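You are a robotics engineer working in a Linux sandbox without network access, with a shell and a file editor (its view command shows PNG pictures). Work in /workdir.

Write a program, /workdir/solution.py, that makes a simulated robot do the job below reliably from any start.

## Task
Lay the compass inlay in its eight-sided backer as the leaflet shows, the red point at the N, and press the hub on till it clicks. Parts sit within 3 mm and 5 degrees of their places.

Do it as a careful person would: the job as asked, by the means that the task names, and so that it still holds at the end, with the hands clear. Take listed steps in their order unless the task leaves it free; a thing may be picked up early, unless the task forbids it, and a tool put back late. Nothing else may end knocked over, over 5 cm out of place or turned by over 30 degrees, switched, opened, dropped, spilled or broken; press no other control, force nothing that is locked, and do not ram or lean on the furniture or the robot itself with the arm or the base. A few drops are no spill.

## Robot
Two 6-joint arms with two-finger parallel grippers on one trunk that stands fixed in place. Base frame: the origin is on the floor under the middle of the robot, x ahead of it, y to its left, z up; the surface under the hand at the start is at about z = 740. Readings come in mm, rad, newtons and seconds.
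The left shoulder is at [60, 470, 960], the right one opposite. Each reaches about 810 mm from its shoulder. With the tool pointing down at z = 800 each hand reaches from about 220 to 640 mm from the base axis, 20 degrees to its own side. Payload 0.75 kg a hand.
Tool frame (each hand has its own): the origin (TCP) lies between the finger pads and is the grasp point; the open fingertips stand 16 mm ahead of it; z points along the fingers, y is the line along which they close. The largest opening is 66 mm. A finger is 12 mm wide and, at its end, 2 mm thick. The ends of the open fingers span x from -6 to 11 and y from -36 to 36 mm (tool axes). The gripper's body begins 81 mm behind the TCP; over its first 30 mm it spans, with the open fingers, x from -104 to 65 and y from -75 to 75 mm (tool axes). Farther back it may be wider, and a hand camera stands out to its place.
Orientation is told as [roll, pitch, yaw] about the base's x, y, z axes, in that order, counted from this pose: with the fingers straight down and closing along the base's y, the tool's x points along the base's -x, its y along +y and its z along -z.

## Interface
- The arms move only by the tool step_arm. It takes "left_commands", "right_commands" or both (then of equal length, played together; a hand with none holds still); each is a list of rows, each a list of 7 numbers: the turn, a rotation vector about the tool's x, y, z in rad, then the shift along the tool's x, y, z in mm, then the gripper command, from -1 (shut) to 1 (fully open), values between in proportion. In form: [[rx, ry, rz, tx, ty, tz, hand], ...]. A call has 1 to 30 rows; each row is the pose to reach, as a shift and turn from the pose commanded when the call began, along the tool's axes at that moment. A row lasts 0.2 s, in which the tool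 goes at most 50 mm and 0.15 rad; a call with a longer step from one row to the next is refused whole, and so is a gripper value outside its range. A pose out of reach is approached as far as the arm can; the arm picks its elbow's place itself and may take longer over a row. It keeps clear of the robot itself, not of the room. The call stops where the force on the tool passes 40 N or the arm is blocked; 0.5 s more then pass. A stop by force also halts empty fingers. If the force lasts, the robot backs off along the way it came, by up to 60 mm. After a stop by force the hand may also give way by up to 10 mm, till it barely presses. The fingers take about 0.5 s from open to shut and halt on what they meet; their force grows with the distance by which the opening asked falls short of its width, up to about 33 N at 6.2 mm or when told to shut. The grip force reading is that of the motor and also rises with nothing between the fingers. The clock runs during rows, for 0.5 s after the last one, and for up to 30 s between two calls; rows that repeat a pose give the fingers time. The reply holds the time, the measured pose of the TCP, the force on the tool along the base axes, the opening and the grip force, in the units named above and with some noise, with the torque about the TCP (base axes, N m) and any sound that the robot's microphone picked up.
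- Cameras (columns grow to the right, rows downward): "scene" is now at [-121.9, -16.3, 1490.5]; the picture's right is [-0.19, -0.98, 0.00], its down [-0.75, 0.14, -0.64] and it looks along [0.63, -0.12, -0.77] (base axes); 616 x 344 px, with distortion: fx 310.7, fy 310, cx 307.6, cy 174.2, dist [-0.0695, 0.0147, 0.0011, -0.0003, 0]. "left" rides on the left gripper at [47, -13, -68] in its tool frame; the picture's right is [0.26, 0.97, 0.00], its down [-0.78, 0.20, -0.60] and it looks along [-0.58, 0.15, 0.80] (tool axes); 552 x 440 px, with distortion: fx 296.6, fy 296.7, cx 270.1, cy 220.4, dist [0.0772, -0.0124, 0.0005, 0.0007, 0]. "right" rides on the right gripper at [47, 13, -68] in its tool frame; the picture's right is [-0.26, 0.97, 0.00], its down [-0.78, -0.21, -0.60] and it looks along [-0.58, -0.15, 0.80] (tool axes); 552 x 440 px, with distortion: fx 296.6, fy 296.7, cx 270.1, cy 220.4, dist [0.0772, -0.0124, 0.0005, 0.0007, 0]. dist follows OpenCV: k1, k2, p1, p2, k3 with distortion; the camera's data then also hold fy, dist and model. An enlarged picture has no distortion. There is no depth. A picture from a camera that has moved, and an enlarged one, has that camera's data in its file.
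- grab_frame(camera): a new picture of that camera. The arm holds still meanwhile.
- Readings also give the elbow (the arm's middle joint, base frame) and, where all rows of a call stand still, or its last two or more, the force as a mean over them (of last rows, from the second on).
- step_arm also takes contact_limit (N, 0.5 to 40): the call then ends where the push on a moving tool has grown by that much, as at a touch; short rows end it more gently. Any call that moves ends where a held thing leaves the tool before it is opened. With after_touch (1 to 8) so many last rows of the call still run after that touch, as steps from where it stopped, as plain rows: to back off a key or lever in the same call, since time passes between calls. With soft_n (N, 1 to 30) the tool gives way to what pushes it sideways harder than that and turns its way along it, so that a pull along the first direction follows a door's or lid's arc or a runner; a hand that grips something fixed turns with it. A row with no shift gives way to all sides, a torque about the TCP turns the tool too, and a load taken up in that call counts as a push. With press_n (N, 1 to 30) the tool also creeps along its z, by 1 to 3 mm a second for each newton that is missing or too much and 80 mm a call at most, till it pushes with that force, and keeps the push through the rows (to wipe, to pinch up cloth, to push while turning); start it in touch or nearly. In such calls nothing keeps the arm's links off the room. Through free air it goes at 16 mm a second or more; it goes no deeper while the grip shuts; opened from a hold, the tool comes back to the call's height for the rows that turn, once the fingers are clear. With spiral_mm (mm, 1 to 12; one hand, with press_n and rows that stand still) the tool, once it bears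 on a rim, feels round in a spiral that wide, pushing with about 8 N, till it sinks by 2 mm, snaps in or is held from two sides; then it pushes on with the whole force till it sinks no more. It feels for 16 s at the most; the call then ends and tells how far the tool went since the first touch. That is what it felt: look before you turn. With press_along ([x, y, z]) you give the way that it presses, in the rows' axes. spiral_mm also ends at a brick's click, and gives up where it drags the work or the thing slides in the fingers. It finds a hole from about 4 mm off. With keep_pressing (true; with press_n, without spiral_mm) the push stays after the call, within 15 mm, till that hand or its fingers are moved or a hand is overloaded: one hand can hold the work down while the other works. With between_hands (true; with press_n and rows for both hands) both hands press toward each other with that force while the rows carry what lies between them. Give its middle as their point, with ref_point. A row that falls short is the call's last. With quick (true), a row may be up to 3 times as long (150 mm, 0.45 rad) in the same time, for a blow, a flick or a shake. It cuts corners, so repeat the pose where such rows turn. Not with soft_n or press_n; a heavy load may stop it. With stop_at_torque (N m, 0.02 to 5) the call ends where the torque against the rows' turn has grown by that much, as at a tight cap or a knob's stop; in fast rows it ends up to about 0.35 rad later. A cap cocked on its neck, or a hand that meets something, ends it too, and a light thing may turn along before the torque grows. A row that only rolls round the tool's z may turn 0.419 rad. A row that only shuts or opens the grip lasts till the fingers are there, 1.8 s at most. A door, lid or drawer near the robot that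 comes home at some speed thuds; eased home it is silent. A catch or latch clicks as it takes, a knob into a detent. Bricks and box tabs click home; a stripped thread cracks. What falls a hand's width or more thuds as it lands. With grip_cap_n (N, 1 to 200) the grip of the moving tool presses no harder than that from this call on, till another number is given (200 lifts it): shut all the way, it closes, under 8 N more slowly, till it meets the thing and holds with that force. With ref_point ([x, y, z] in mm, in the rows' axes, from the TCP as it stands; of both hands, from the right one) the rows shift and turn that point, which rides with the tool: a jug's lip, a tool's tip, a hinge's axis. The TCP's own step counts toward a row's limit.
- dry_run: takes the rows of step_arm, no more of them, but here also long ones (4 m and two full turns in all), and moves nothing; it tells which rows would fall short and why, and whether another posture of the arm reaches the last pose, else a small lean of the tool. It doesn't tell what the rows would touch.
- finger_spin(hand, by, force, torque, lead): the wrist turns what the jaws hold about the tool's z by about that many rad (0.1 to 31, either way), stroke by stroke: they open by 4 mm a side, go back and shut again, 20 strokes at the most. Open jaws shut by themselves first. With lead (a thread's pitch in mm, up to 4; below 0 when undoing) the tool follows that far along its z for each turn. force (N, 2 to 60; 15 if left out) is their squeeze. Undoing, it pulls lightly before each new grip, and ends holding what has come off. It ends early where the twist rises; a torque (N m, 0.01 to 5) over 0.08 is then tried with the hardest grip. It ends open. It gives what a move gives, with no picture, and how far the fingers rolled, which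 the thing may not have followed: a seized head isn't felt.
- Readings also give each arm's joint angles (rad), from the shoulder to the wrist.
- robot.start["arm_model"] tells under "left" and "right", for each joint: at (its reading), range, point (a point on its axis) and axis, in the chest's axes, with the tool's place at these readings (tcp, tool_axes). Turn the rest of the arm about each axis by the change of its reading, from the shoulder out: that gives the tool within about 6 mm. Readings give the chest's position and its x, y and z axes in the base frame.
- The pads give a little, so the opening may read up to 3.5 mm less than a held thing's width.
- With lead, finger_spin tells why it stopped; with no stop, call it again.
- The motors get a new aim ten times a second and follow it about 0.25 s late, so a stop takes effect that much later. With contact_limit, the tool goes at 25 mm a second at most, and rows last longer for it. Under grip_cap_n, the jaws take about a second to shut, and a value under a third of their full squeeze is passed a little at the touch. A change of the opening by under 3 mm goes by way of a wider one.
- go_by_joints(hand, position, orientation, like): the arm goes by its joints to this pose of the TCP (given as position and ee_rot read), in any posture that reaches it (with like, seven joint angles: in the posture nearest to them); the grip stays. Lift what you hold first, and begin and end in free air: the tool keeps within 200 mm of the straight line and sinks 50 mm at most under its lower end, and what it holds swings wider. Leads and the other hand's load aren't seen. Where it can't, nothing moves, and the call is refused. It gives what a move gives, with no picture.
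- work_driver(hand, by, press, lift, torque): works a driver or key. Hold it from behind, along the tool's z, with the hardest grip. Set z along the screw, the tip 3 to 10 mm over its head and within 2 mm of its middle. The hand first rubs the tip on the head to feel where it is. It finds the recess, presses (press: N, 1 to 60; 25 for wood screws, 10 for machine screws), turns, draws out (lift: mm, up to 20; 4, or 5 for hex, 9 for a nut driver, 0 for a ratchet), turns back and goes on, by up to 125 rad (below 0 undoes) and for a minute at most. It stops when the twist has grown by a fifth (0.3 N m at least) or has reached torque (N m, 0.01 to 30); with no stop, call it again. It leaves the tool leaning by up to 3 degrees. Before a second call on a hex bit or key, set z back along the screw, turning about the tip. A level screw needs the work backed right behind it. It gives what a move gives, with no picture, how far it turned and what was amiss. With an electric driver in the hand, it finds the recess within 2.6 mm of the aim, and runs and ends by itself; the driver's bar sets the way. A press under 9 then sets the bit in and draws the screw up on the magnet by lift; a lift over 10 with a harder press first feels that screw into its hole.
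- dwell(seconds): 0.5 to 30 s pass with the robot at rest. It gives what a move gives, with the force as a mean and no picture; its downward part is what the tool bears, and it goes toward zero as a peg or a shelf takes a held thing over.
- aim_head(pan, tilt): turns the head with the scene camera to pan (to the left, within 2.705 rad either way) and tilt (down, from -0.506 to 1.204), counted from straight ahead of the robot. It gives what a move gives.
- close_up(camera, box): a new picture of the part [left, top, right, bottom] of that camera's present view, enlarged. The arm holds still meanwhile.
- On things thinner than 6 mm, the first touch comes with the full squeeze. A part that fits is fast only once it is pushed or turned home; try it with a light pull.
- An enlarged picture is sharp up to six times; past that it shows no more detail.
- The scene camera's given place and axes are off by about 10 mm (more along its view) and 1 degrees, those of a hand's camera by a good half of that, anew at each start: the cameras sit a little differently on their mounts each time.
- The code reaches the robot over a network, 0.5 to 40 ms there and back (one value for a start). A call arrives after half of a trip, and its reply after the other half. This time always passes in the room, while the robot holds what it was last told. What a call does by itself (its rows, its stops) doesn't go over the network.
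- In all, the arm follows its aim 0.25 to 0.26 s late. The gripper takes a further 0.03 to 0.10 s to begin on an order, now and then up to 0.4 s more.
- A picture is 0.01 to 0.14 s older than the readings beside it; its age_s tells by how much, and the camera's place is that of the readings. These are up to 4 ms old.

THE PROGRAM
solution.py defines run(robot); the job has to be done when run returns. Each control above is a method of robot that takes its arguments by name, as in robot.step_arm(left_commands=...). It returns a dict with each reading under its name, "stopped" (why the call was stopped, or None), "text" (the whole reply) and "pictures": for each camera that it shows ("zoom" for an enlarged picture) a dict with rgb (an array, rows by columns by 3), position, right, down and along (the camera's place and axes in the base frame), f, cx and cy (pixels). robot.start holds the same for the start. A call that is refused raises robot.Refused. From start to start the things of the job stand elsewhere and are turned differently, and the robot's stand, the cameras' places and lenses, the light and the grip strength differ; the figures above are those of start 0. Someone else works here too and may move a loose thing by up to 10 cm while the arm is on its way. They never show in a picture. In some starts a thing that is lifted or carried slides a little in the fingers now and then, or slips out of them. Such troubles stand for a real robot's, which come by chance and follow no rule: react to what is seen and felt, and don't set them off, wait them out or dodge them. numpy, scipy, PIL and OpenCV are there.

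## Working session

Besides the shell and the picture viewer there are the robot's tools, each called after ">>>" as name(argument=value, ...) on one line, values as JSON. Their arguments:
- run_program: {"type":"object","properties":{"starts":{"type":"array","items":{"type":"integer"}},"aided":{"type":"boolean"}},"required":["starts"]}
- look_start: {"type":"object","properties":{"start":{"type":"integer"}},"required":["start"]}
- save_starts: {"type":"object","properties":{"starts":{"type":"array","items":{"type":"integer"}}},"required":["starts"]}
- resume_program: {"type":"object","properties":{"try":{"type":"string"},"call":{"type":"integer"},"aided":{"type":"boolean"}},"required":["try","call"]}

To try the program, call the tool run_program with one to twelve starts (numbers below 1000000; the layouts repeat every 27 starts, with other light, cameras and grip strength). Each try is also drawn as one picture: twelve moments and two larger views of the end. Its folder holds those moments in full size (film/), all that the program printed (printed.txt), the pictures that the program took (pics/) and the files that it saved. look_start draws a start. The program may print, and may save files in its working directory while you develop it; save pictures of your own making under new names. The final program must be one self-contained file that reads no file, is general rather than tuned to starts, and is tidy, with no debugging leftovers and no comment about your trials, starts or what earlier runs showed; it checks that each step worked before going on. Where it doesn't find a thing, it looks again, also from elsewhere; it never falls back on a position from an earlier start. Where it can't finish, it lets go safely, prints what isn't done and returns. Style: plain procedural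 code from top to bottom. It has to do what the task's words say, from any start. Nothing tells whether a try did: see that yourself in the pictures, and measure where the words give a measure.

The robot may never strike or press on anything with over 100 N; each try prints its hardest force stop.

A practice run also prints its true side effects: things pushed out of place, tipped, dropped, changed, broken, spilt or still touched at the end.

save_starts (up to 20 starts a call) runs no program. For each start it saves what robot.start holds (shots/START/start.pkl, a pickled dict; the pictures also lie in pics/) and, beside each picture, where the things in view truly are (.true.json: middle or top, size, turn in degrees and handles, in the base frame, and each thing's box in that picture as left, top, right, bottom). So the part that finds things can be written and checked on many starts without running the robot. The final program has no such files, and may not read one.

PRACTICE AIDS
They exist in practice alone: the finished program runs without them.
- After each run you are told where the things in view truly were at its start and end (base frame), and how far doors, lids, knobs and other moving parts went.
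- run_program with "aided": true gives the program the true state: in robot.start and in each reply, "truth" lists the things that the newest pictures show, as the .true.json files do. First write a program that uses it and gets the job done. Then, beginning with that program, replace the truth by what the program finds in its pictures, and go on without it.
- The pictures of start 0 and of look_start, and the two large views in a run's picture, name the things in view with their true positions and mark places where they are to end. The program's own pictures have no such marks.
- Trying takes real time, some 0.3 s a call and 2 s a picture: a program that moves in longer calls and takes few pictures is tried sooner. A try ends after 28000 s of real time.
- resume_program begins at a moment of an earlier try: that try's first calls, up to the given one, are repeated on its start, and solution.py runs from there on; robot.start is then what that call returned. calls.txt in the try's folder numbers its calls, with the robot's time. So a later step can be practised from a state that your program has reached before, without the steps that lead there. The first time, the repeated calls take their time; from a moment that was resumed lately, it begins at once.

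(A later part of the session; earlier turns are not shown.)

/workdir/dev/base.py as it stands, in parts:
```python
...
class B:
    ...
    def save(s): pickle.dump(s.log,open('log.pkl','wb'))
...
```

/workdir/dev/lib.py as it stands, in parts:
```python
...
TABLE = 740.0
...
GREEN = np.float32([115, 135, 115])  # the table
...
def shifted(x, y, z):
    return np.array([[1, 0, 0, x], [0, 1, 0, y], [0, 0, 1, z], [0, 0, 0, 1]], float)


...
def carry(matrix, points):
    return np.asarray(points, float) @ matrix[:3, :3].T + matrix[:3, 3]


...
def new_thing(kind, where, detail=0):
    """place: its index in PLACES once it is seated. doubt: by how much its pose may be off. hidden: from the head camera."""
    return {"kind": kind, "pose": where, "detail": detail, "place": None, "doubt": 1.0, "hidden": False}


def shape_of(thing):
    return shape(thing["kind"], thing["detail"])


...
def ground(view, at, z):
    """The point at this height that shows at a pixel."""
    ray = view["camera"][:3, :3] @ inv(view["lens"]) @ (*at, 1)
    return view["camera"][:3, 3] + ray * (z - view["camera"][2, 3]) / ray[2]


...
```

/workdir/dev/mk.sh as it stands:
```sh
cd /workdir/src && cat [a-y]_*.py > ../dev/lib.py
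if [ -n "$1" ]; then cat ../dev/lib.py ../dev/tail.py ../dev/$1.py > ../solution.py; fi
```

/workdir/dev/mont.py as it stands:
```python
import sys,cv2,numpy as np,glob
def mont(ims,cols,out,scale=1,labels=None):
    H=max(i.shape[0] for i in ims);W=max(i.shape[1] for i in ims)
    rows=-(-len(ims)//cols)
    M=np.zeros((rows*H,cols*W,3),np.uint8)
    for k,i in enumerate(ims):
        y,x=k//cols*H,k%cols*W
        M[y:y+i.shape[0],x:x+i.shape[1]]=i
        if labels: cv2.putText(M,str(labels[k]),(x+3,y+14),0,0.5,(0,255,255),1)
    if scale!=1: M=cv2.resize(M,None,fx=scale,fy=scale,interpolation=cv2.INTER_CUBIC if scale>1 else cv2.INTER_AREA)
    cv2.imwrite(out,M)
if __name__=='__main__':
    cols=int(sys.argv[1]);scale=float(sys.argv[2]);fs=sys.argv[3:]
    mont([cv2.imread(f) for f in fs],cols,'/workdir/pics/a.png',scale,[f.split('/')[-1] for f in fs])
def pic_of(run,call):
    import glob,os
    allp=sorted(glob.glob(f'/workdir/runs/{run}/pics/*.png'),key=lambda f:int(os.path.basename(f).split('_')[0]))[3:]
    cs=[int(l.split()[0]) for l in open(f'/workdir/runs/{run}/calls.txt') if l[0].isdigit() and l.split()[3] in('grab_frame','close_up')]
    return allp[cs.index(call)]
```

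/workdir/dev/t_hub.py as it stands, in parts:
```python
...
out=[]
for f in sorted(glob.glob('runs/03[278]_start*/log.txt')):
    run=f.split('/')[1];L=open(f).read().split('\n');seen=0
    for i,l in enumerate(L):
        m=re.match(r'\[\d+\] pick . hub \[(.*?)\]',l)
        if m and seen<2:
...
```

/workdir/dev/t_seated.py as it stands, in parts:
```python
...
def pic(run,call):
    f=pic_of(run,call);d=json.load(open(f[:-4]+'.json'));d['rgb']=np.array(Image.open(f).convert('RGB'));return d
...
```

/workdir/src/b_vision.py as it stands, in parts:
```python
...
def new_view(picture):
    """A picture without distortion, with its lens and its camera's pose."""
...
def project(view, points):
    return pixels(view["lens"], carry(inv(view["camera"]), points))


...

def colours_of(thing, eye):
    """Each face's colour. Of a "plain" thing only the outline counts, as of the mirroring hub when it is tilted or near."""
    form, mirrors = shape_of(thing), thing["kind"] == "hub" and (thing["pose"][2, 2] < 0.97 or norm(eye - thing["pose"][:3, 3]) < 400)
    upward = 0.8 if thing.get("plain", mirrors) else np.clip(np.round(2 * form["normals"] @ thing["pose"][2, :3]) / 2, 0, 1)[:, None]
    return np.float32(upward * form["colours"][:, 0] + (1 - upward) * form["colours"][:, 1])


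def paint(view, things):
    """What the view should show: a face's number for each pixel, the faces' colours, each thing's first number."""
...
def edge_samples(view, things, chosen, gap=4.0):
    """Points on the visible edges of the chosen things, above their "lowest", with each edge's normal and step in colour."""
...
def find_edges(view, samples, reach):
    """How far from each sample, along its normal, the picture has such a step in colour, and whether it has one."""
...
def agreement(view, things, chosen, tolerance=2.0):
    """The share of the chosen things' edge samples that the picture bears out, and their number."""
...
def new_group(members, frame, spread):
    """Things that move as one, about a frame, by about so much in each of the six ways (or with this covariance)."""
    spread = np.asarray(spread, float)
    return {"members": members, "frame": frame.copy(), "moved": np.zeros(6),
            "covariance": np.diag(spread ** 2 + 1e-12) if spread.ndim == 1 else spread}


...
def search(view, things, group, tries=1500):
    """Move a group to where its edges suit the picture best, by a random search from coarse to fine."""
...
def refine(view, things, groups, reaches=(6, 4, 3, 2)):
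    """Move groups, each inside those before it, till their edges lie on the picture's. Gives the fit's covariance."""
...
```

```bash
cd /workdir; cat src/f_world.py src/g_handling.py
```

```text
# ---------------------------------------------------------------- the map
def head_views(robot):
    """The whole picture of the head camera, and enlarged ones that cover the area."""
    whole = new_view(robot.grab_frame(camera="scene")["pictures"]["scene"])
    size = np.array(whole["blind"].shape[::-1])
    corners = project(whole, [(x, y, TABLE) for x in (AREA[0][0] + 50, AREA[0][1] - 20) for y in AREA[1]])
    low, high, box = np.maximum(corners.min(0), 0), np.minimum(corners.max(0), size), size * whole["lens"][0, 0] / 1100
    starts = [np.linspace(low[k], high[k] - box[k], int(np.ceil((high - low)[k] / (box[k] - 6)))) for k in (0, 1)]
    return [whole] + [new_view(robot.close_up(camera="scene", box=[int(value) for value in (x, y, x + box[0], y + box[1])])["pictures"]["zoom"])
                      for x, y in itertools.product(*starts)]


def still_there(view, things, members):
    """Fit things anew where they were last seen; false if they aren't there."""
    if agreement(view, things, members)[0] < 0.8:
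        fit_again(view, things, members, 6, True)
    refine(view, things, [group_of(members, 2, True)], (3, 2, 2))
    return agreement(view, things, members)[0] > 0.72


def clicked(world):
    """Whether the hub has been heard to click on, and not to come off again."""
    heard = world["arms"]["left"]["heard"]
    return max(heard.rfind("snap"), heard.rfind("click")) > heard.rfind("pop")


def stays_seated(world, rough, piece):
    """Whether the backer looks more as it would with this piece in its place than without it."""
    near, others = cropped(rough, piece["pose"][:3, 3], 50), [thing for thing in world["things"] if thing is not piece]
    return clicked(world) if piece["kind"] == "hub" else oddness(near, world["things"]).sum() < oddness(near, others).sum()


def forget(world, piece):
    world["things"] = [thing for thing in world["things"] if thing is not piece]
    world["last seen"][piece["kind"]] = piece["pose"][:2, 3]


def survey(world):
    """With the hands out of the way, find the backer and the pieces with the head camera."""
    for arm in world["arms"].values():
        if not arm["parked"]:
            park(arm)
    first = world["head"] is None
    if first:
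        pan, tilt = (0, 0.8) + RANDOM.uniform(-0.1, 0.1, 2) * (world["troubles"] > 0)
        world["robot"].aim_head(pan=pan, tilt=tilt)
    views = head_views(world["robot"])
    view, rough = (even_colours(mosaic(views, scale)) for scale in (1.0, 2.0))
    backer, given = world["things"][0], view["camera"]
    if not first:
        view["camera"] = rough["camera"] = world["head"] @ given
    if first or not still_there(view, assembly_of(world), assembly_of(world)):
        find_backer(view, rough, assembly_of(world))
    if first:
        true_up(view, [backer], (8, 6, 4, 3, 2))
        rough["camera"] = view["camera"]
    if agreement(view, assembly_of(world), [backer])[0] < 0.5:
        raise RuntimeError("the backer isn't found")
    for piece in world["things"][1:]:
        if not (still_there(view, world["things"], [piece]) if piece["place"] is None else stays_seated(world, rough, piece)):
            forget(world, piece)
    for tumbled in (False, True):
        find_pieces(view, rough, world["things"], tumbled)
    if first:
        true_up(view, world["things"], (3, 2, 2))
        rough["camera"], world["head"] = view["camera"], view["camera"] @ inv(given)
        world["home"] = backer["pose"][:2, 3].copy()
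    for thing in world["things"]:
        thing["doubt"] = 1.0 if thing["place"] is not None or lies_flat(thing) else 6.0
    map_table(world, rough)
    world["stale"] = False


def seek(world):
    """Look for missing pieces from elsewhere: with the hand cameras, round where one was last seen and then farther afield."""
    known = len(world["things"])
    for away in (0, 40, 70, 70, 110, 150, 200, 250, 300, 350):
        if not missing_from(world["things"]):
            break
        spot = world["last seen"].get(missing_from(world["things"])[0], world["home"]) + away * unit(RANDOM.normal(size=2))
        arm = world["arms"]["left" if spot[1] > 0 else "right"]
        tools = [level(*spot, TABLE + 190, k * np.pi / 4) @ DOWN @ shifted(back, 0, 0) for back in (50, 120) for k in RANDOM.permutation(8)]
        tools = [tool for tool in tools if tool[0, 3] > STAND + 70 and reaches(arm, tool, margin=0.05) and hand_room(world, tool) > 10]
        if tools:
            take_turn(world, arm)
            arm["opening"] = 66.0
            travel(arm, tools[0])
            seen = look(world, arm)
            view, rough = (even_colours(mosaic([seen], scale)) for scale in (1.0, 2.0))
            find_pieces(view, rough, world["things"], True)
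    for piece in world["things"][known:]:
        piece.update(hidden=True, doubt=4.0)
    world["stale"], world["lost"] = False, len(missing_from(world["things"]))


def room_map(blocked):
    """How far each cell is from the nearest blocked one."""
    return cv2.distanceTransform(np.uint8(~blocked), cv2.DIST_L2, 5)


def map_table(world, rough):
    """Note where the table is bare, and how far each pixel of the head camera is from things that may be tall."""
    bare = np.uint8(greenish(rough["image"]) | shown(rough, world["things"], 5))
    brightest, dimmest = rough["image"].max(2), rough["image"].min(2)
    grey = (brightest - dimmest < 0.2 * brightest) & (brightest > 85) & (brightest < 215)
    tall = ~(bare | cv2.morphologyEx(np.uint8(grey), cv2.MORPH_OPEN, np.ones((7, 7)))).astype(bool)
    tall[int(project(rough, (STAND + 60, 0, TABLE))[1]):] = False
    tall = cv2.morphologyEx(np.uint8(tall), cv2.MORPH_OPEN, np.ones((2, 2)))
    tall = cv2.morphologyEx(cv2.morphologyEx(tall, cv2.MORPH_CLOSE, np.ones((9, 9))), cv2.MORPH_OPEN, np.ones((9, 9))) > 0
    x, y = np.meshgrid(*(np.arange(*span) for span in AREA), indexing="ij")
    at = project(rough, np.stack([x, y, np.full(x.shape, TABLE)], -1))
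    world["bare"] = look_up(cv2.morphologyEx(bare, cv2.MORPH_CLOSE, np.ones((3, 3))), at, cv2.INTER_NEAREST) > 0
    world["room"] = dict(rough, image=2 * np.minimum(room_map(tall), 100) - 2 * room_map(~tall))


def heights_round(world, piece):
    """How high the things on the table are, with a wider margin round the other loose pieces."""
    held = [arm["held"] for arm in world["arms"].values()]
    known = assembly_of(world) + [piece] * (not any(piece is other for other in held))
    return np.maximum(height_map(known), height_map([other for other in loose_in(world) if other is not piece], 3))


@functools.lru_cache(maxsize=256)
def hand_points(width):
    """Points on the fingers, the camera, the gripper's body and the wrist, in the tool frame."""
    rings = np.vstack(finger_rings(width, 0, 4, 9, 15, 22, 32, 46, 62))
    camera = list(itertools.product((30, 66), (-30, 0, 30), (-62,)))
    body = list(itertools.product((-104, -60, -20, 20, 65), (-75, -37, 0, 37, 75), (-77, -115)))
    wrist = list(itertools.product((-50, 50), (-50, 50), (-160, -200)))
    return np.vstack([rings.reshape(-1, 3), ((rings + np.roll(rings, 1, 1)) / 2).reshape(-1, 3), camera, body, wrist])


def hand_fits(arm, heights, tool, opening):
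    """Whether the hand keeps off the things on the table and, as the robot reckons it, off the stand."""
    points = carry(tool, hand_points(opening))
    if (points[:, 2] - TABLE - heights[cells(points)]).min() < 2.5:
        return False
    if points[:, 0].min() < STAND + 40:
        points = carry(tool_at(arm["side"], joints_to(arm, tool)), hand_points(opening))
    return ((points[:, 0] > STAND) | (points[:, 2] > TABLE + STAND_TOP)).all()


def hand_room(world, tool):
    """How far the hand is from where the head camera can't rule out something tall; below 0 if it is in there."""
    points = carry(tool, hand_points(66))
    if world["room"] is None:
        return 100
    rooms = [look_up(world["room"]["image"], project(world["room"], where)[None])[0] for where in (points, raised(points[:, :2], TABLE))]
    return np.max(rooms + [points[:, 2] - TABLE - 220], axis=0).min()


def take_turn(world, arm):
    """Only one hand at a time is over the table."""
    for other in world["arms"].values():
        if other is not arm and not other["parked"]:
            park(other)
    arm["parked"] = False


# ---------------------------------------------------------------- picking up and putting down
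def slice_of(kind, stance, along):
    """The points of a piece in this stance that lie beside a finger so far along it."""
    points = carry(stances(kind)[stance], edge_points(kind))
    return points[abs(points[:, 0] - along) < 6]


def new_grasp(kind, stance, along, height, turn, pitch=0.0, roll=0.0):
    """The tool's pose in a piece's frame, with the fingertips so far along it and so high, the width there and the span to open over."""
    across = slice_of(kind, stance, along)[:, 1]
    tool = level(along, (across.min() + across.max()) / 2, height, turn) @ pose((0, pitch, 0)) @ pose((roll, 0, 0))
    return {"tool": inv(stances(kind)[stance]) @ tool @ DOWN @ shifted(*-FINGERTIP), "width": np.ptp(across), "span": np.ptp(across)}


def seat_grasps(kind):
    """The grasps from straight above that leave the fingers room beside the seated pieces, the best first."""
    if kind == "hub":
        return [new_grasp(kind, 0, 0, HUB_SIDE - 6.5, turn) for turn in np.arange(8) * np.pi / 4]
    alongs, depth = {"short": ((1, 1), 7.5), "brown": ((15, -15), 10)}.get(kind, ((0, 0), 10))
    return [new_grasp(kind, 0, along, HEIGHT - depth, turn) for along, turn in zip(alongs, (0, np.pi))]


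@functools.lru_cache(maxsize=None)
def all_grasps(kind, stance):
    """Grasps that are good enough to carry a piece to another spot, as (cost, grasp), the best first."""
    alongs = {"hub": (0,), "short": (0, -11, 11, 22)}.get(kind, (0, -18, 18, -34, 34) if kind in BORDERS else (0, -11, 11, 22, 36))
    turns = [(turn, 0) for turn in range(0, 360, 30)] if (kind, stance) == ("hub", 0) else itertools.product((0, 180), (0, -18, 18, -33, 33, -48, 48))
    grasps, frame = [], stances(kind)[stance]
    for along, (turn, skew), pitch, roll in itertools.product(alongs, turns, range(-49, 50, 7), range(-36, 37, 6)):
        grasp, top = new_grasp(kind, stance, along, 0, *np.radians([turn + skew, pitch, roll])), min(slice_of(kind, stance, along)[:, 2].max(), HUB_SIDE)
        grasp["span"] = (grasp["width"] + 10 * np.sin(np.radians(abs(skew)))) / np.cos(np.radians(skew))
        opened, shut = (carry(frame @ grasp["tool"], np.reshape(finger_rings(width, 0), (8, 3)))[:, 2] for width in (grasp["span"] + 13, grasp["width"]))
        height = max(3.5 - opened.min(), top - 12 - shut.max())
        if grasp["span"] < 58 and height + max(shut[:4].min(), shut[4:].min()) < top - 5:
            cost = abs(along) / 3 + abs(skew) / 1.5 + abs(pitch) / 3 + (pitch / 14) ** 2 + abs(roll) * 0.8 + (roll / 6) ** 2
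            grasps.append((cost, dict(grasp, tool=inv(frame) @ shifted(0, 0, height) @ frame @ grasp["tool"])))
            if (pitch, roll) == (0, 0):     # the same by the upper edge alone, for where something lies close
                grasps.append((cost + 8, dict(grasp, tool=inv(frame) @ shifted(0, 0, top - 5) @ frame @ grasp["tool"])))
    return sorted(grasps, key=lambda pair: pair[0])


def whim(world):
    """A chance share of a cost, so that what went wrong isn't tried the same way again."""
    return RANDOM.uniform(0, 6 * max(0, world["troubles"] - 1))


def room_to_grasp(arm, heights, where, grasp):
    """The opening with which the arm can take this grasp on a piece that lies there, or None."""
    tool = where @ grasp["tool"]
    if margin_of(joints_for(arm["side"], tool)) > -0.5:
        opening = next((opening for opening in np.minimum(np.round(grasp["span"]) + (22, 17, 13, 9, 7), 66) if hand_fits(arm, heights, tool, opening)), None)
        if opening and reaches(arm, tool, shifted(0, 0, CLEAR + 5) @ tool):
            return opening
    return None


def any_grasp(world, arm, piece):
    """The arm's best way to pick a piece up, as (cost, grasp, opening), or None."""
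    heights, best = heights_round(world, piece), None
    for cost, grasp in all_grasps(piece["kind"], stance_of(piece)):
        if best and cost >= best[0]:
            break
        opening = room_to_grasp(arm, heights, piece["pose"], grasp)
        if opening:
            crowding = max(0, 15 - hand_room(world, piece["pose"] @ grasp["tool"]))
            cost += crowding + (grasp["span"] + 22 - opening) / 2 + whim(world)
            best = (cost, grasp, opening) if crowding < 40 and (not best or cost < best[0]) else best
    return best


def seat_of(world, place):
    """The pose in which a piece sits at this place."""
    _, eighths, distance = PLACES[place]
    return world["things"][0]["pose"] @ level(0, 0, FLOOR, eighths * np.pi / 4) @ shifted(distance, 0, 0)


def entry_poses(kind):
    """A piece's way into its pocket, in the frame of its seat: tilted, one end first, along the pocket and down."""
    if kind == "hub":
        return [shifted(0, 0, height) for height in (34, 14, 2)]
    pivot, tilt, start = {"brown": (BORDER[1][0], 0.16, -3), "orange": (BORDER[0][0], -0.11, 7),
                          "short": (SHORT[2][0], 0.13, -6)}.get(kind, (LONG[2][0], 0.10, -7))
    push = 4 * np.sign(pivot)
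    return [shifted(pivot + slide, 0, height) @ pose((0, angle, 0)) @ shifted(-pivot, 0, 0)
            for slide, height, angle in ((start, 28, tilt), (start, 9, tilt), (start, 0.5, tilt), (push, 0, tilt), (push, -1.5, 0), (0, -4, 0))]


def grasps_for(world, place):
    """The seat grasps with which the left hand reaches this place."""
    kind, seat = PLACES[place][0], seat_of(world, place)
    return [grasp for grasp in seat_grasps(kind)
            if reaches(world["arms"]["left"], *[seat @ step @ grasp["tool"] for step in entry_poses(kind)], margin=0.02)]


def seat_grasp(world, heights, where, grasps):
    """The first of these grasps that the left hand can take on a piece that lies there, with its opening, or None."""
    for grasp in grasps:
        opening = room_to_grasp(world["arms"]["left"], heights, where, grasp)
        if opening and hand_room(world, where @ grasp["tool"]) > 8:
            return grasp, opening
    return None


def drawn_back(tool):
    """The pose that takes a leaning hand's fingers sideways off a piece."""
    return shifted(*-28 * unit(tool[:2, 2]), 9) @ tool


def find_spot(world, arm, grasps):
    """A free spot for the held piece, off the backer's way, where the left hand can take one of the grasps, if any are given."""
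    piece = arm["held"]
    heights, stance, base = heights_round(world, piece), stances(piece["kind"])[stance_of(piece)], base_of(piece)
    outline = carry(stance, edge_points(piece["kind"]))[::5]
    opening = round(arm["width"]) + 16
    if stance_of(piece):    # tilted so far that it falls on its next face, and with room for that
        outline, stance = np.vstack([outline + (0, y, 0) for y in (0, 20, 40)]), pose((-0.9, 0, 0)) @ stance
        stance, opening = shifted(0, 0, -carry(stance, edge_points(piece["kind"]))[:, 2].min()) @ stance, opening - 10
    room, spots = room_map((heights > 0) | ~world["bare"] | world["way"]), []
    for x, y in itertools.product(np.arange(264, 700, 14), np.arange(-560, 600, 14)):
        outs = [np.hypot(x - SHOULDER[0], y - SHOULDER[1] * SIDES[side]) for side in {arm["side"], "left" if grasps else arm["side"]}]
        if 270 < min(outs) and max(outs) < 680 and room[cells([(x, y)])][0] > 22:
            strain = sum(max(0, out - 530) for out in outs) / 4 + norm(base[:2, 3] - (x, y)) / 25 + whim(world)
            for yaw in np.arange(16) * np.pi / 8:
                spot = level(x, y, TABLE, yaw)
                gap = room[cells(carry(spot, outline))].min()
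                if gap > 9:
                    spots.append((strain + max(0, 28 - gap) + abs(wrap(yaw - yaw_of(base))), spot @ stance))
    for _, spot in sorted(spots, key=lambda pair: pair[0]):
        tool = spot @ inv(arm["grip"])
        if (margin_of(joints_for(arm["side"], tool)) > -0.3 and hand_room(world, tool) > 15
                and hand_fits(arm, heights, shifted(0, 0, 4) @ tool, opening)
                and reaches(arm, tool, shifted(0, 0, CLEAR + 5) @ tool, drawn_back(tool) if stance_of(piece) else tool, margin=0.05)
                and (not grasps or seat_grasp(world, heights, spot, grasps))):
            return spot
    return None


def miss_of(arm, target):
    """From the fingertips to where they should be."""
    return carry(target, FINGERTIP) - carry(tool_of(arm), FINGERTIP)


def pick_up(world, arm, piece, grasp, opening):
    take_turn(world, arm)
    arm["opening"] = opening
    for _ in range(2):
        travel(arm, lifted(arm, piece["pose"] @ grasp["tool"], max(CLEAR, corners_of(piece)[:, 2].max() - TABLE + 18)))
        if not sees(look(world, arm), piece):
            raise RuntimeError(f"the {piece['kind']} piece isn't where it was")
        target = piece["pose"] @ grasp["tool"]
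        if norm(miss_of(arm, target)[:2]) < 10:
            break
    glide(arm, shifted(0, 0, 25) @ target, target)
    miss = miss_of(arm, target)
    note("miss", miss)
    if -9 < miss[2] < -2:
        glide(arm, shifted(0, 0, miss[2]) @ target)
        note("miss", miss_of(arm, target))
    if abs(miss_of(arm, target) - (0, 0, 1)).max() > 6:
        raise RuntimeError(f"the fingers don't get down beside the {piece['kind']} piece")
    set_fingers(arm, 0)
    piece["doubt"] = 4.0
    if arm["width"] < 0.5 * grasp["width"]:
        raise RuntimeError(f"the fingers missed the {piece['kind']} piece")
    arm["held"], arm["taken from"], arm["grip"], piece["hidden"] = piece, piece["pose"], inv(tool_of(arm)) @ piece["pose"], False
    arm["grip"][1, 3] = inv(grasp["tool"])[1, 3]
    lift_clear(arm, max(CLEAR, lowest_point(arm, tool_of(arm)) - TABLE + 20))


def let_go(arm, extra):
    """Open the fingers by so much."""
    arm["held"].update(pose=tool_of(arm) @ arm["grip"], doubt=3.0)
    set_fingers(arm, min(66, arm["width"] + extra))
    arm["held"] = None


def put_down(world, arm, grasps=()):
    """Lay the held piece on a free spot, else back where it came from. One that isn't upright is laid over by a quarter turn."""
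    piece = arm["held"]
    spots = (find_spot(world, arm, wanted) for wanted in ([grasps, ()] if grasps and stance_of(piece) == 0 else [()]))
    spot = next((spot for spot in spots if spot is not None), arm["taken from"])
    note("put", spot[:2, 3], np.degrees(yaw_of(spot)), spot is arm["taken from"])
    target, tipped = spot @ inv(arm["grip"]), stance_of(piece) > 0 and spot is not arm["taken from"]
    travel(arm, lifted(arm, target, 30))
    glide(arm, shifted(0, 0, 8) @ target, shifted(0, 0, -1.5) @ target, pace=6)
    note("miss", miss_of(arm, target))
    if miss_of(arm, target)[2] < -9 and world["troubles"] < 3:
        raise RuntimeError("something lies on the spot")
    let_go(arm, 6 if tipped else 14)
    piece["pose"] = spot if spot is arm["taken from"] else flattened(piece)
    if tipped:
        glide(arm, drawn_back(target), pace=3)
        world["stale"] = True
    lift_clear(arm, CLEAR + 10)
    if spot is arm["taken from"]:
        raise RuntimeError(f"there is no free spot for the {piece['kind']} piece")


def move_aside(world, wanted, grasps=()):
    """Carry a piece to a free spot with whichever hand takes it best; if none can, carry off a piece that hems it in."""
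    for piece in sorted(loose_in(world), key=lambda piece: norm((piece["pose"] - wanted["pose"])[:3, 3])):
        ways = [(any_grasp(world, arm, piece), arm) for arm in world["arms"].values()
                if norm((piece["pose"] - wanted["pose"])[:3, 3]) < 90
                and np.hypot(*(piece["pose"][:3, 3] - SHOULDER * (1, SIDES[arm["side"]], 1))[:2]) < 820]
        ways = [(way[0] + 3 * (arm["side"] == "right"), arm, way[1:]) for way, arm in ways if way]
        if ways:
            _, arm, way = min(ways, key=lambda choice: choice[0])
            pick_up(world, arm, piece, *way)
            look(world, arm)
            return put_down(world, arm, grasps if piece is wanted else ())
    raise RuntimeError(f"no hand can take the {wanted['kind']} piece")
```

```bash
cd /workdir; cat > dev/t_hub3.py <<'E'
from t_seated import *
from mont import mont
cases=[]
for f in sorted(glob.glob('runs/03[278]_start*/log.txt')):
    run=f.split('/')[1];L=open(f).read().split('\n');seen=0
    for i,l in enumerate(L):
        m=re.match(r'\[\d+\] pick . hub \[(.*?)\]',l)
        if m and seen<2:
            seen+=1;c=next(int(x.split(']')[0][1:]) for x in L[i:] if 'look' in x)
            v=new_view(pic(run,c))
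            hub=new_thing('hub',shifted(0,0,TABLE));hub['plain']=False
            im=v['image'];sat=cv2.blur(np.float32((im[...,0]>2.2*im[...,2])&(im[...,0]>50)),(61,61));sat[230:]=0;sat[:,:200]=0;sat[:,380:]=0
            at=np.unravel_index(sat.argmax(),sat.shape)[::-1];hub['pose']=shifted(*ground(v,at,TABLE+24)[:2],TABLE)
            g=new_group([hub],hub['pose'],(0.03,0.03,0,4,4,6));search(v,[hub],g);refine(v,[hub],[g]);P=hub['pose']
            cases.append((run,c,v,P))
pickle.dump(cases,open('dev/hubcases.pkl','wb'))
ims=[]
for run,c,v,P in cases[::2]:
    h=dict(new_thing('hub',P),plain=False)
    im=np.clip(v['image'],0,255).astype(np.uint8).copy();sm,_=edge_samples(v,[h],[h]);off,ok=find_edges(v,sm,3)
    for x,o in zip(sm['at'],ok&(abs(off)<2)): cv2.circle(im,tuple(np.round(x).astype(int)),1,(0,255,0) if o else (255,0,255),-1)
    cx,cy=project(v,carry(P,(0,0,20))).astype(int)
    im=cv2.copyMakeBorder(im,100,100,100,100,cv2.BORDER_CONSTANT)[cy+20:cy+180,cx+20:cx+180]
    cv2.putText(im,f'{run[9:]} {agreement(v,[h],[h])[0]:.2f}',(2,12),0,0.4,(255,255,255));ims.append(im)
while len(ims)%6: ims.append(ims[0]*0)
Image.fromarray(cv2.resize(np.vstack([np.hstack(ims[i:i+6]) for i in range(0,len(ims),6)]),None,fx=1.5,fy=1.5)).save('pics/a.png')
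E
python3 dev/t_hub3.py
```

```text
(no output)
```

View /workdir/pics/a.png

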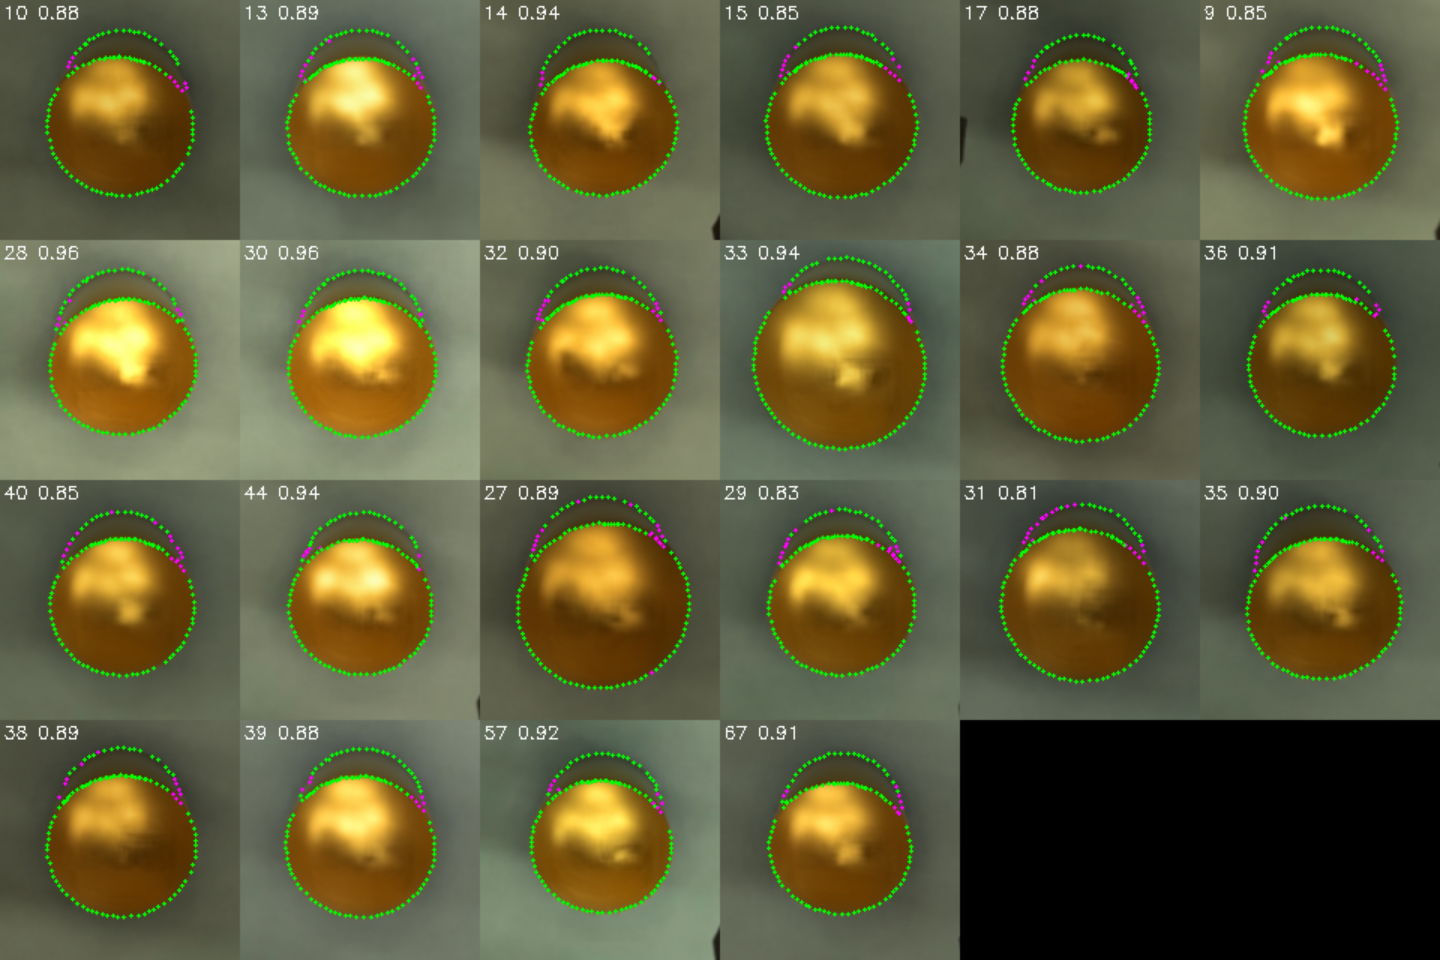

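```bash
cd /workdir; python3 - <<'E'
import sys;sys.path.insert(0,'dev');from sub import *
sub('b_vision.py',('''def colours_of(thing, eye):
    """Each face's colour. Of a "plain" thing only the outline counts, as of the mirroring hub when it is tilted or near."""
    form, mirrors = shape_of(thing), thing["kind"] == "hub" and (thing["pose"][2, 2] < 0.97 or norm(eye - thing["pose"][:3, 3]) < 400)
    upward = 0.8 if thing.get("plain", mirrors) else np.clip(np.round(2 * form["normals"] @ thing["pose"][2, :3]) / 2, 0, 1)[:, None]
    return np.float32(upward * form["colours"][:, 0] + (1 - upward) * form["colours"][:, 1])
''','''def colours_of(thing, eye):
    """Each face's colour. Of a "plain" thing only the outline counts. Seen from near above, the hub's side mirrors the table."""
    form, mirrors = shape_of(thing), thing["kind"] == "hub"
    plain = thing.get("plain", mirrors and thing["pose"][2, 2] < 0.97)
    upward = 0.8 if plain else np.clip(np.round(2 * form["normals"] @ thing["pose"][2, :3]) / 2, 0, 1)[:, None]
    sides = GREEN if mirrors and "plain" not in thing and not plain and norm(eye - thing["pose"][:3, 3]) < 250 else form["colours"][:, 1]
    return np.float32(upward * form["colours"][:, 0] + (1 - upward) * sides)
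'''))
E
sh dev/mk.sh main0; grep -n "hub\|look" runs/038_start31/log.txt | tail -42 | cut -c1-170
```

```text
315:[526]   look r found 0  off [0. 0. 0.] [0. 0. 0.] held True w 31.2 chg [-0.2  0.2 -0.1  0.1 -1.4 -1.2]
319:[535]   look l found 1 stale off [ 0.3 -0.1 -0.2] [ 0.1 -0.6  0.1]
323:[541]   look l found 1 stale off [ 0.1 -0.2  0. ] [-0.1  0.  -0.3] held True w 31.2 chg [-0.3 -0.1  0.1  0.1  0.7 -0.2]
326:[547]   look l found 1 stale off [-0.  -0.1  0. ] [-0.1 -0.3  0.4]
332:[561]   look r found 1  off [-0. -0. -0.] [-0.2 -0.   0. ]
336:[565]   look r found 0  off [ 0. -0. -0.] [-0. -0.  0.] held True w 30.8 chg [-0.   0.1  0.   0.1  0.6 -0.1]
340:[575]   look l found 2  off [-0.1 -0.1 -0. ] [-0.2 -0.2  0.5]
344:[581]   look l found 1  off [-0. -0. -0.] [ 0.3 -0.   0.3] held True w 31.1 chg [ 0.6 -0.   0.3 -0.1 -0.9 -0.4]
347:[587]   look l found 1  off [-0.2 -0.6  0. ] [-0.1  0.   0.3]
351:[598] pick l hub [ 445  491    0 -115] lean [ 0. -0.] at [ 0.   0.  21.5] open 59.0
353:[601]   look l found 1 stale off [ 0.2 -0.   0. ] [-0.1  0.4  0.8]
354:[601] !! TROUBLE RuntimeError("the hub piece isn't where it was")
356:[615] pick l hub [ 445  491    0 -115] lean [ 0. -0.] at [ 0.   0.  21.5] open 59.0
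358:[618]   look l found 1 stale off [ 0.2 -0.1  0.1] [0.1 0.3 0.8]
359:[618] !! TROUBLE RuntimeError("the hub piece isn't where it was")
361:[632] pick l hub [ 445  491    0 -116] lean [ 0. -0.] at [ 0.   0.  21.5] open 59.0
363:[635]   look l found 1 stale off [ 0.1 -0.   0.1] [0.  0.3 0.5]
364:[635] !! TROUBLE RuntimeError("the hub piece isn't where it was")
366:[649] pick l hub [ 445  491    0 -116] lean [ 0. -0.] at [ 0.   0.  21.5] open 59.0
368:[652]   look l found 1 stale off [ 0.2 -0.   0.1] [0.  0.2 0.7]
369:[652] !! TROUBLE RuntimeError("the hub piece isn't where it was")
371:[666] pick l hub [ 445  491    0 -115] lean [ 0. -0.] at [ 0.   0.  21.5] open 59.0
373:[669]   look l found 1 stale off [ 0.1 -0.   0.1] [0.  0.3 0.6]
374:[669] !! TROUBLE RuntimeError("the hub piece isn't where it was")
376:[683] pick l hub [ 445  491    0 -115] lean [ 0. -0.] at [ 0.   0.  21.5] open 59.0
378:[686]   look l found 1 stale off [ 0.1 -0.   0.1] [0.  0.2 0.5]
379:[686] !! TROUBLE RuntimeError("the hub piece isn't where it was")
381:[700] pick l hub [ 445  491    0 -115] lean [ 0. -0.] at [ 0.   0.  21.5] open 59.0
383:[703]   look l found 1 stale off [ 0.1 -0.   0.1] [-0.   0.2  0.6]
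384:[703] !! TROUBLE RuntimeError("the hub piece isn't where it was")
386:[717] pick l hub [ 445  491    0 -115] lean [ 0. -0.] at [ 0.   0.  21.5] open 59.0
388:[720]   look l found 1 stale off [ 0.1 -0.1  0.1] [-0.   0.   0.3]
389:[720] !! TROUBLE RuntimeError("the hub piece isn't where it was")
391:[734] pick l hub [ 445  491    0 -114] lean [ 0. -0.] at [ 0.   0.  21.5] open 59.0
393:[737]   look l found 1 stale off [ 0.  -0.   0.1] [-0.   0.3  0.6]
394:[737] !! TROUBLE RuntimeError("the hub piece isn't where it was")
396:[751] pick l hub [ 445  491    0 -114] lean [ 0. -0.] at [ 0.   0.  21.5] open 59.0
398:[754]   look l found 2  off [ 0. -0.  0.] [-0.1  0.2  0.4]
402:[760]   look l found 1  off [-0.1 -0.  -0.1] [-0.1 -0.3  0.1] held True w 36.3 chg [-0.  -0.1  0.   0.7 -0.   0.1]
407:[767]   look l found 1  off [-0.1  0.  -0. ] [-0. -0.  0.]
411:[781]   look l found 1  off [-0.   0.1 -0. ] [-0.3  0.2  0.1]
417:[801]   look l found 1  off [ 0.1  0.2 -0.1] [-0.4  0.3  0.4]
```

```bash
cd /workdir; ls runs/038_start31/dbg | grep -E "^0(601|754|618)"; ls runs/038_start31/ck; cat dev/t_hub2.py | head -30; sed -n 1,60p dev/tail.py | cut -c1-200
```

```text
0601.jpg
0618.jpg
0754.jpg
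1.pkl
10.pkl
11.pkl
12.pkl
13.pkl
14.pkl
15.pkl
16.pkl
17.pkl
2.pkl
3.pkl
4.pkl
5.pkl
6.pkl
7.pkl
8.pkl
9.pkl
from t_seated import *
from mont import mont
def draw(v,T,ch):
    im=np.clip(v['image'],0,255).astype(np.uint8)[:,:,::-1].copy();sm,_=edge_samples(v,T,ch,3);off,ok=find_edges(v,sm,3)
    for x,o in zip(sm['at'],ok&(abs(off)<2)): cv2.circle(im,tuple(np.round(x).astype(int)),0,(0,255,0) if o else (255,0,255),-1)
    return im
ims=[]
for run,c in(('038_start35',60),('038_start31',601)):
    v=new_view(pic(run,c));hub=new_thing('hub',np.eye(4));hub['plain']=False
    im=v['image'];sat=cv2.blur(np.float32((im[...,0]>2.2*im[...,2])&(im[...,0]>50)),(61,61));sat[230:]=0;sat[:,:200]=0;sat[:,380:]=0
    at=np.unravel_index(sat.argmax(),sat.shape)[::-1];hub['pose']=shifted(*ground(v,at,TABLE+24)[:2],TABLE)
    g=new_group([hub],hub['pose'],(0.03,0.03,0,4,4,6));search(v,[hub],g);refine(v,[hub],[g])
    for plain in(False,True):
        hub['plain']=plain;ims.append(draw(v,[hub],[hub])[at[1]-85:at[1]+75,at[0]-70:at[0]+70]);print(agreement(v,[hub],[hub]))
mont(ims,4,'pics/a.png',2.2)
run='038_start67';n,w=pickle.load(open(f'runs/{run}/ck/17.pkl','rb'));views=views_at(run,661)
view,rough=(even_colours(mosaic(views,s)) for s in(1.,2.));view['camera']=rough['camera']=w['head']@view['camera'];A=assembly_of(w)
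find_backer(view,rough,A);P=A[0]['pose'].copy();near=cropped(view,P[:3,3],220)
for dx in(-4,-2,0,2,4):
    row=[]
    for dy in(-4,-2,0,2,4):
        move_things(A,shifted(dx,dy,0)@P@inv(A[0]['pose']));row.append(agreement(near,A,A)[0])
    print(dx,np.array(row))
move_things(A,P@inv(A[0]['pose']));g=new_group(A,P,(0.03,0.03,0.02,5,5,20));refine(view,A,[g],(8,6,4,3,2,2));print(g['moved']*(57,57,57,1,1,1),agreement(view,A,A))
print(np.degrees(twist(w['head'])[:3]),(w['head']@mosaic(views,2.)['camera']-mosaic(views,2.)['camera'])[:3,3])

# ======================================================== development harness
import os, sys, pickle, time, traceback
sys.path.insert(0,'/workdir/dev')
np.set_printoptions(suppress=True,precision=1,linewidth=200)
_log=open('log.txt','w',buffering=1)
def say(*a): print('[%d]'%_n[0],*a,file=_log)
_n=[0];_t0=time.time()
class Proxy:
    def __init__(s,r): s.r=r;s.start=r.start;s.Refused=r.Refused
    def __getattr__(s,k):
        f=getattr(s.r,k)
        def g(**kw):
            o=f(**kw);_n[0]+=1
            if 'text' in o:
                x=[l for l in o['text'].split('\n') if ': [' not in l and not l.startswith(('stops so far','stopped in','t:','left_','right_','pictures'))]
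                if o.get('stopped') or (x and k in('step_arm','go_by_joints')): say('REPLY',k,o.get('stopped'),x)
                _last[0]=o if 'left_wrist_force' in o else _last[0]
            return o
        return g
_last=[None]
def _draw(view,things):
    im=np.clip(view['image'],0,255).astype(np.uint8)[:,:,::-1].copy()
    sm,_=edge_samples(view,things,things)
    if len(sm['at']):
        off,ok=find_edges(view,sm,3)
        for x,o in zip(sm['at'],ok&(abs(off)<2)): cv2.circle(im,tuple(np.round(x).astype(int)),1,(0,255,0) if o else (255,0,255),-1)
    return im
def _wrap(name,pre=None,post=None):
    f=globals()[name]
    def g(*a,**k):
        if pre: pre(*a,**k)
        r=f(*a,**k)
        if post: post(r,*a,**k)
        return r
    globals()[name]=g
def _p(M): return np.r_[M[:3,3]-(0,0,TABLE),np.degrees(yaw_of(M))].round().astype(int)
def _d(M): t=twist(M);return np.r_[np.degrees(t[:3]),t[3:]]
def _look(v,world,arm):
    os.makedirs('dbg',exist_ok=True);cv2.imwrite('dbg/%04d.jpg'%_n[0],_draw(dict(v,blind=v.get('clear',v['blind'])),world['things']))
    T=tool_of(arm);T0=inv(arm['offset'])@T
    say('  look',arm['side'][0],'found',len(v['found']),'stale' if world['stale'] else '','off',np.degrees(twist(arm['offset'])[:3]),(T-T0)[:3,3],*(['held',v['holds'],'w',arm['width'],'chg',_d(inv(_g[
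_g=[None]
_wrap('look',lambda w,a:_g.__setitem__(0,a['grip']),_look)
def _mt(world,rough): os.makedirs('dbg',exist_ok=True);cv2.imwrite('dbg/%04d_s.jpg'%_n[0],_draw(rough,world['things']))
_wrap('map_table',_mt)
_wrap('survey',None,lambda r,w:say('survey',len(w['things']),'backer',_p(w['things'][0]['pose']),'missing',missing_from(w['things']),'strays',[(p['kind'],stance_of(p),_p(base_of(p)),round(np.degrees(t
_wrap('pick_up',lambda w,a,p,g,o:say('pick',a['side'][0],p['kind'],_p(p['pose']),'lean',np.degrees(np.arcsin((p['pose']@g['tool'])[2,:2])),'at',carry(g['tool'],FINGERTIP),'open',o),lambda r,w,a,p,g,o:
_wrap('draw_backer',lambda w,g:say('slide',g),lambda r,w,g:say('  slid',_p(w['things'][0]['pose'])))
def note(tag,*a):
    if tag in('over','in'):
        arm,world,place=a;say('  '+tag,_d(inv(seat_of(world,place))@tool_of(arm)@arm['grip']),'F',_last[0]['left_wrist_force'])
    elif tag=='force': say('  F',_last[0]['left_wrist_force'],_last[0]['right_wrist_force'])
    elif tag.startswith('TROUBLE'): say('!!',tag)
    else: say('  '+tag,*[np.round(np.array(x,float),2) for x in a])
def _strip(world): return {**world,'robot':None,'arms':{k:{**a,'robot':None,'world':None} for k,a in world['arms'].items()}}
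def checkpoint(world,name):
    say('== checkpoint',name,'%.0fs'%(time.time()-_t0));os.makedirs('ck',exist_ok=True);pickle.dump((_n[0],_strip(world)),open('ck/%s.pkl'%name,'wb'))
def restore(robot,path):
    _n[0],world=pickle.load(open(path,'rb'));world['robot']=robot
```

```bash
cd /workdir; python3 -c "
import cv2,numpy as np
cv2.imwrite('pics/a.png',np.hstack([cv2.imread('runs/038_start31/dbg/%s.jpg'%n) for n in('0601','0754')]))"; sed -n 60,90p dev/tail.py | cut -c1-200
```

```text
    _n[0],world=pickle.load(open(path,'rb'));world['robot']=robot
    for a in world['arms'].values(): a['robot']=robot;a['world']=world
    return world

_wrap('seek',None,lambda r,w:say('seek',missing_from(w['things'])))
_wrap('lay',None,lambda r,w,p:checkpoint(w,str(p+1)))
_run=run
def run(robot):
    try: _run(Proxy(robot))
    except Exception: say(traceback.format_exc());print(traceback.format_exc()[-300:])
    say('END %.0fs'%(time.time()-_t0))
```

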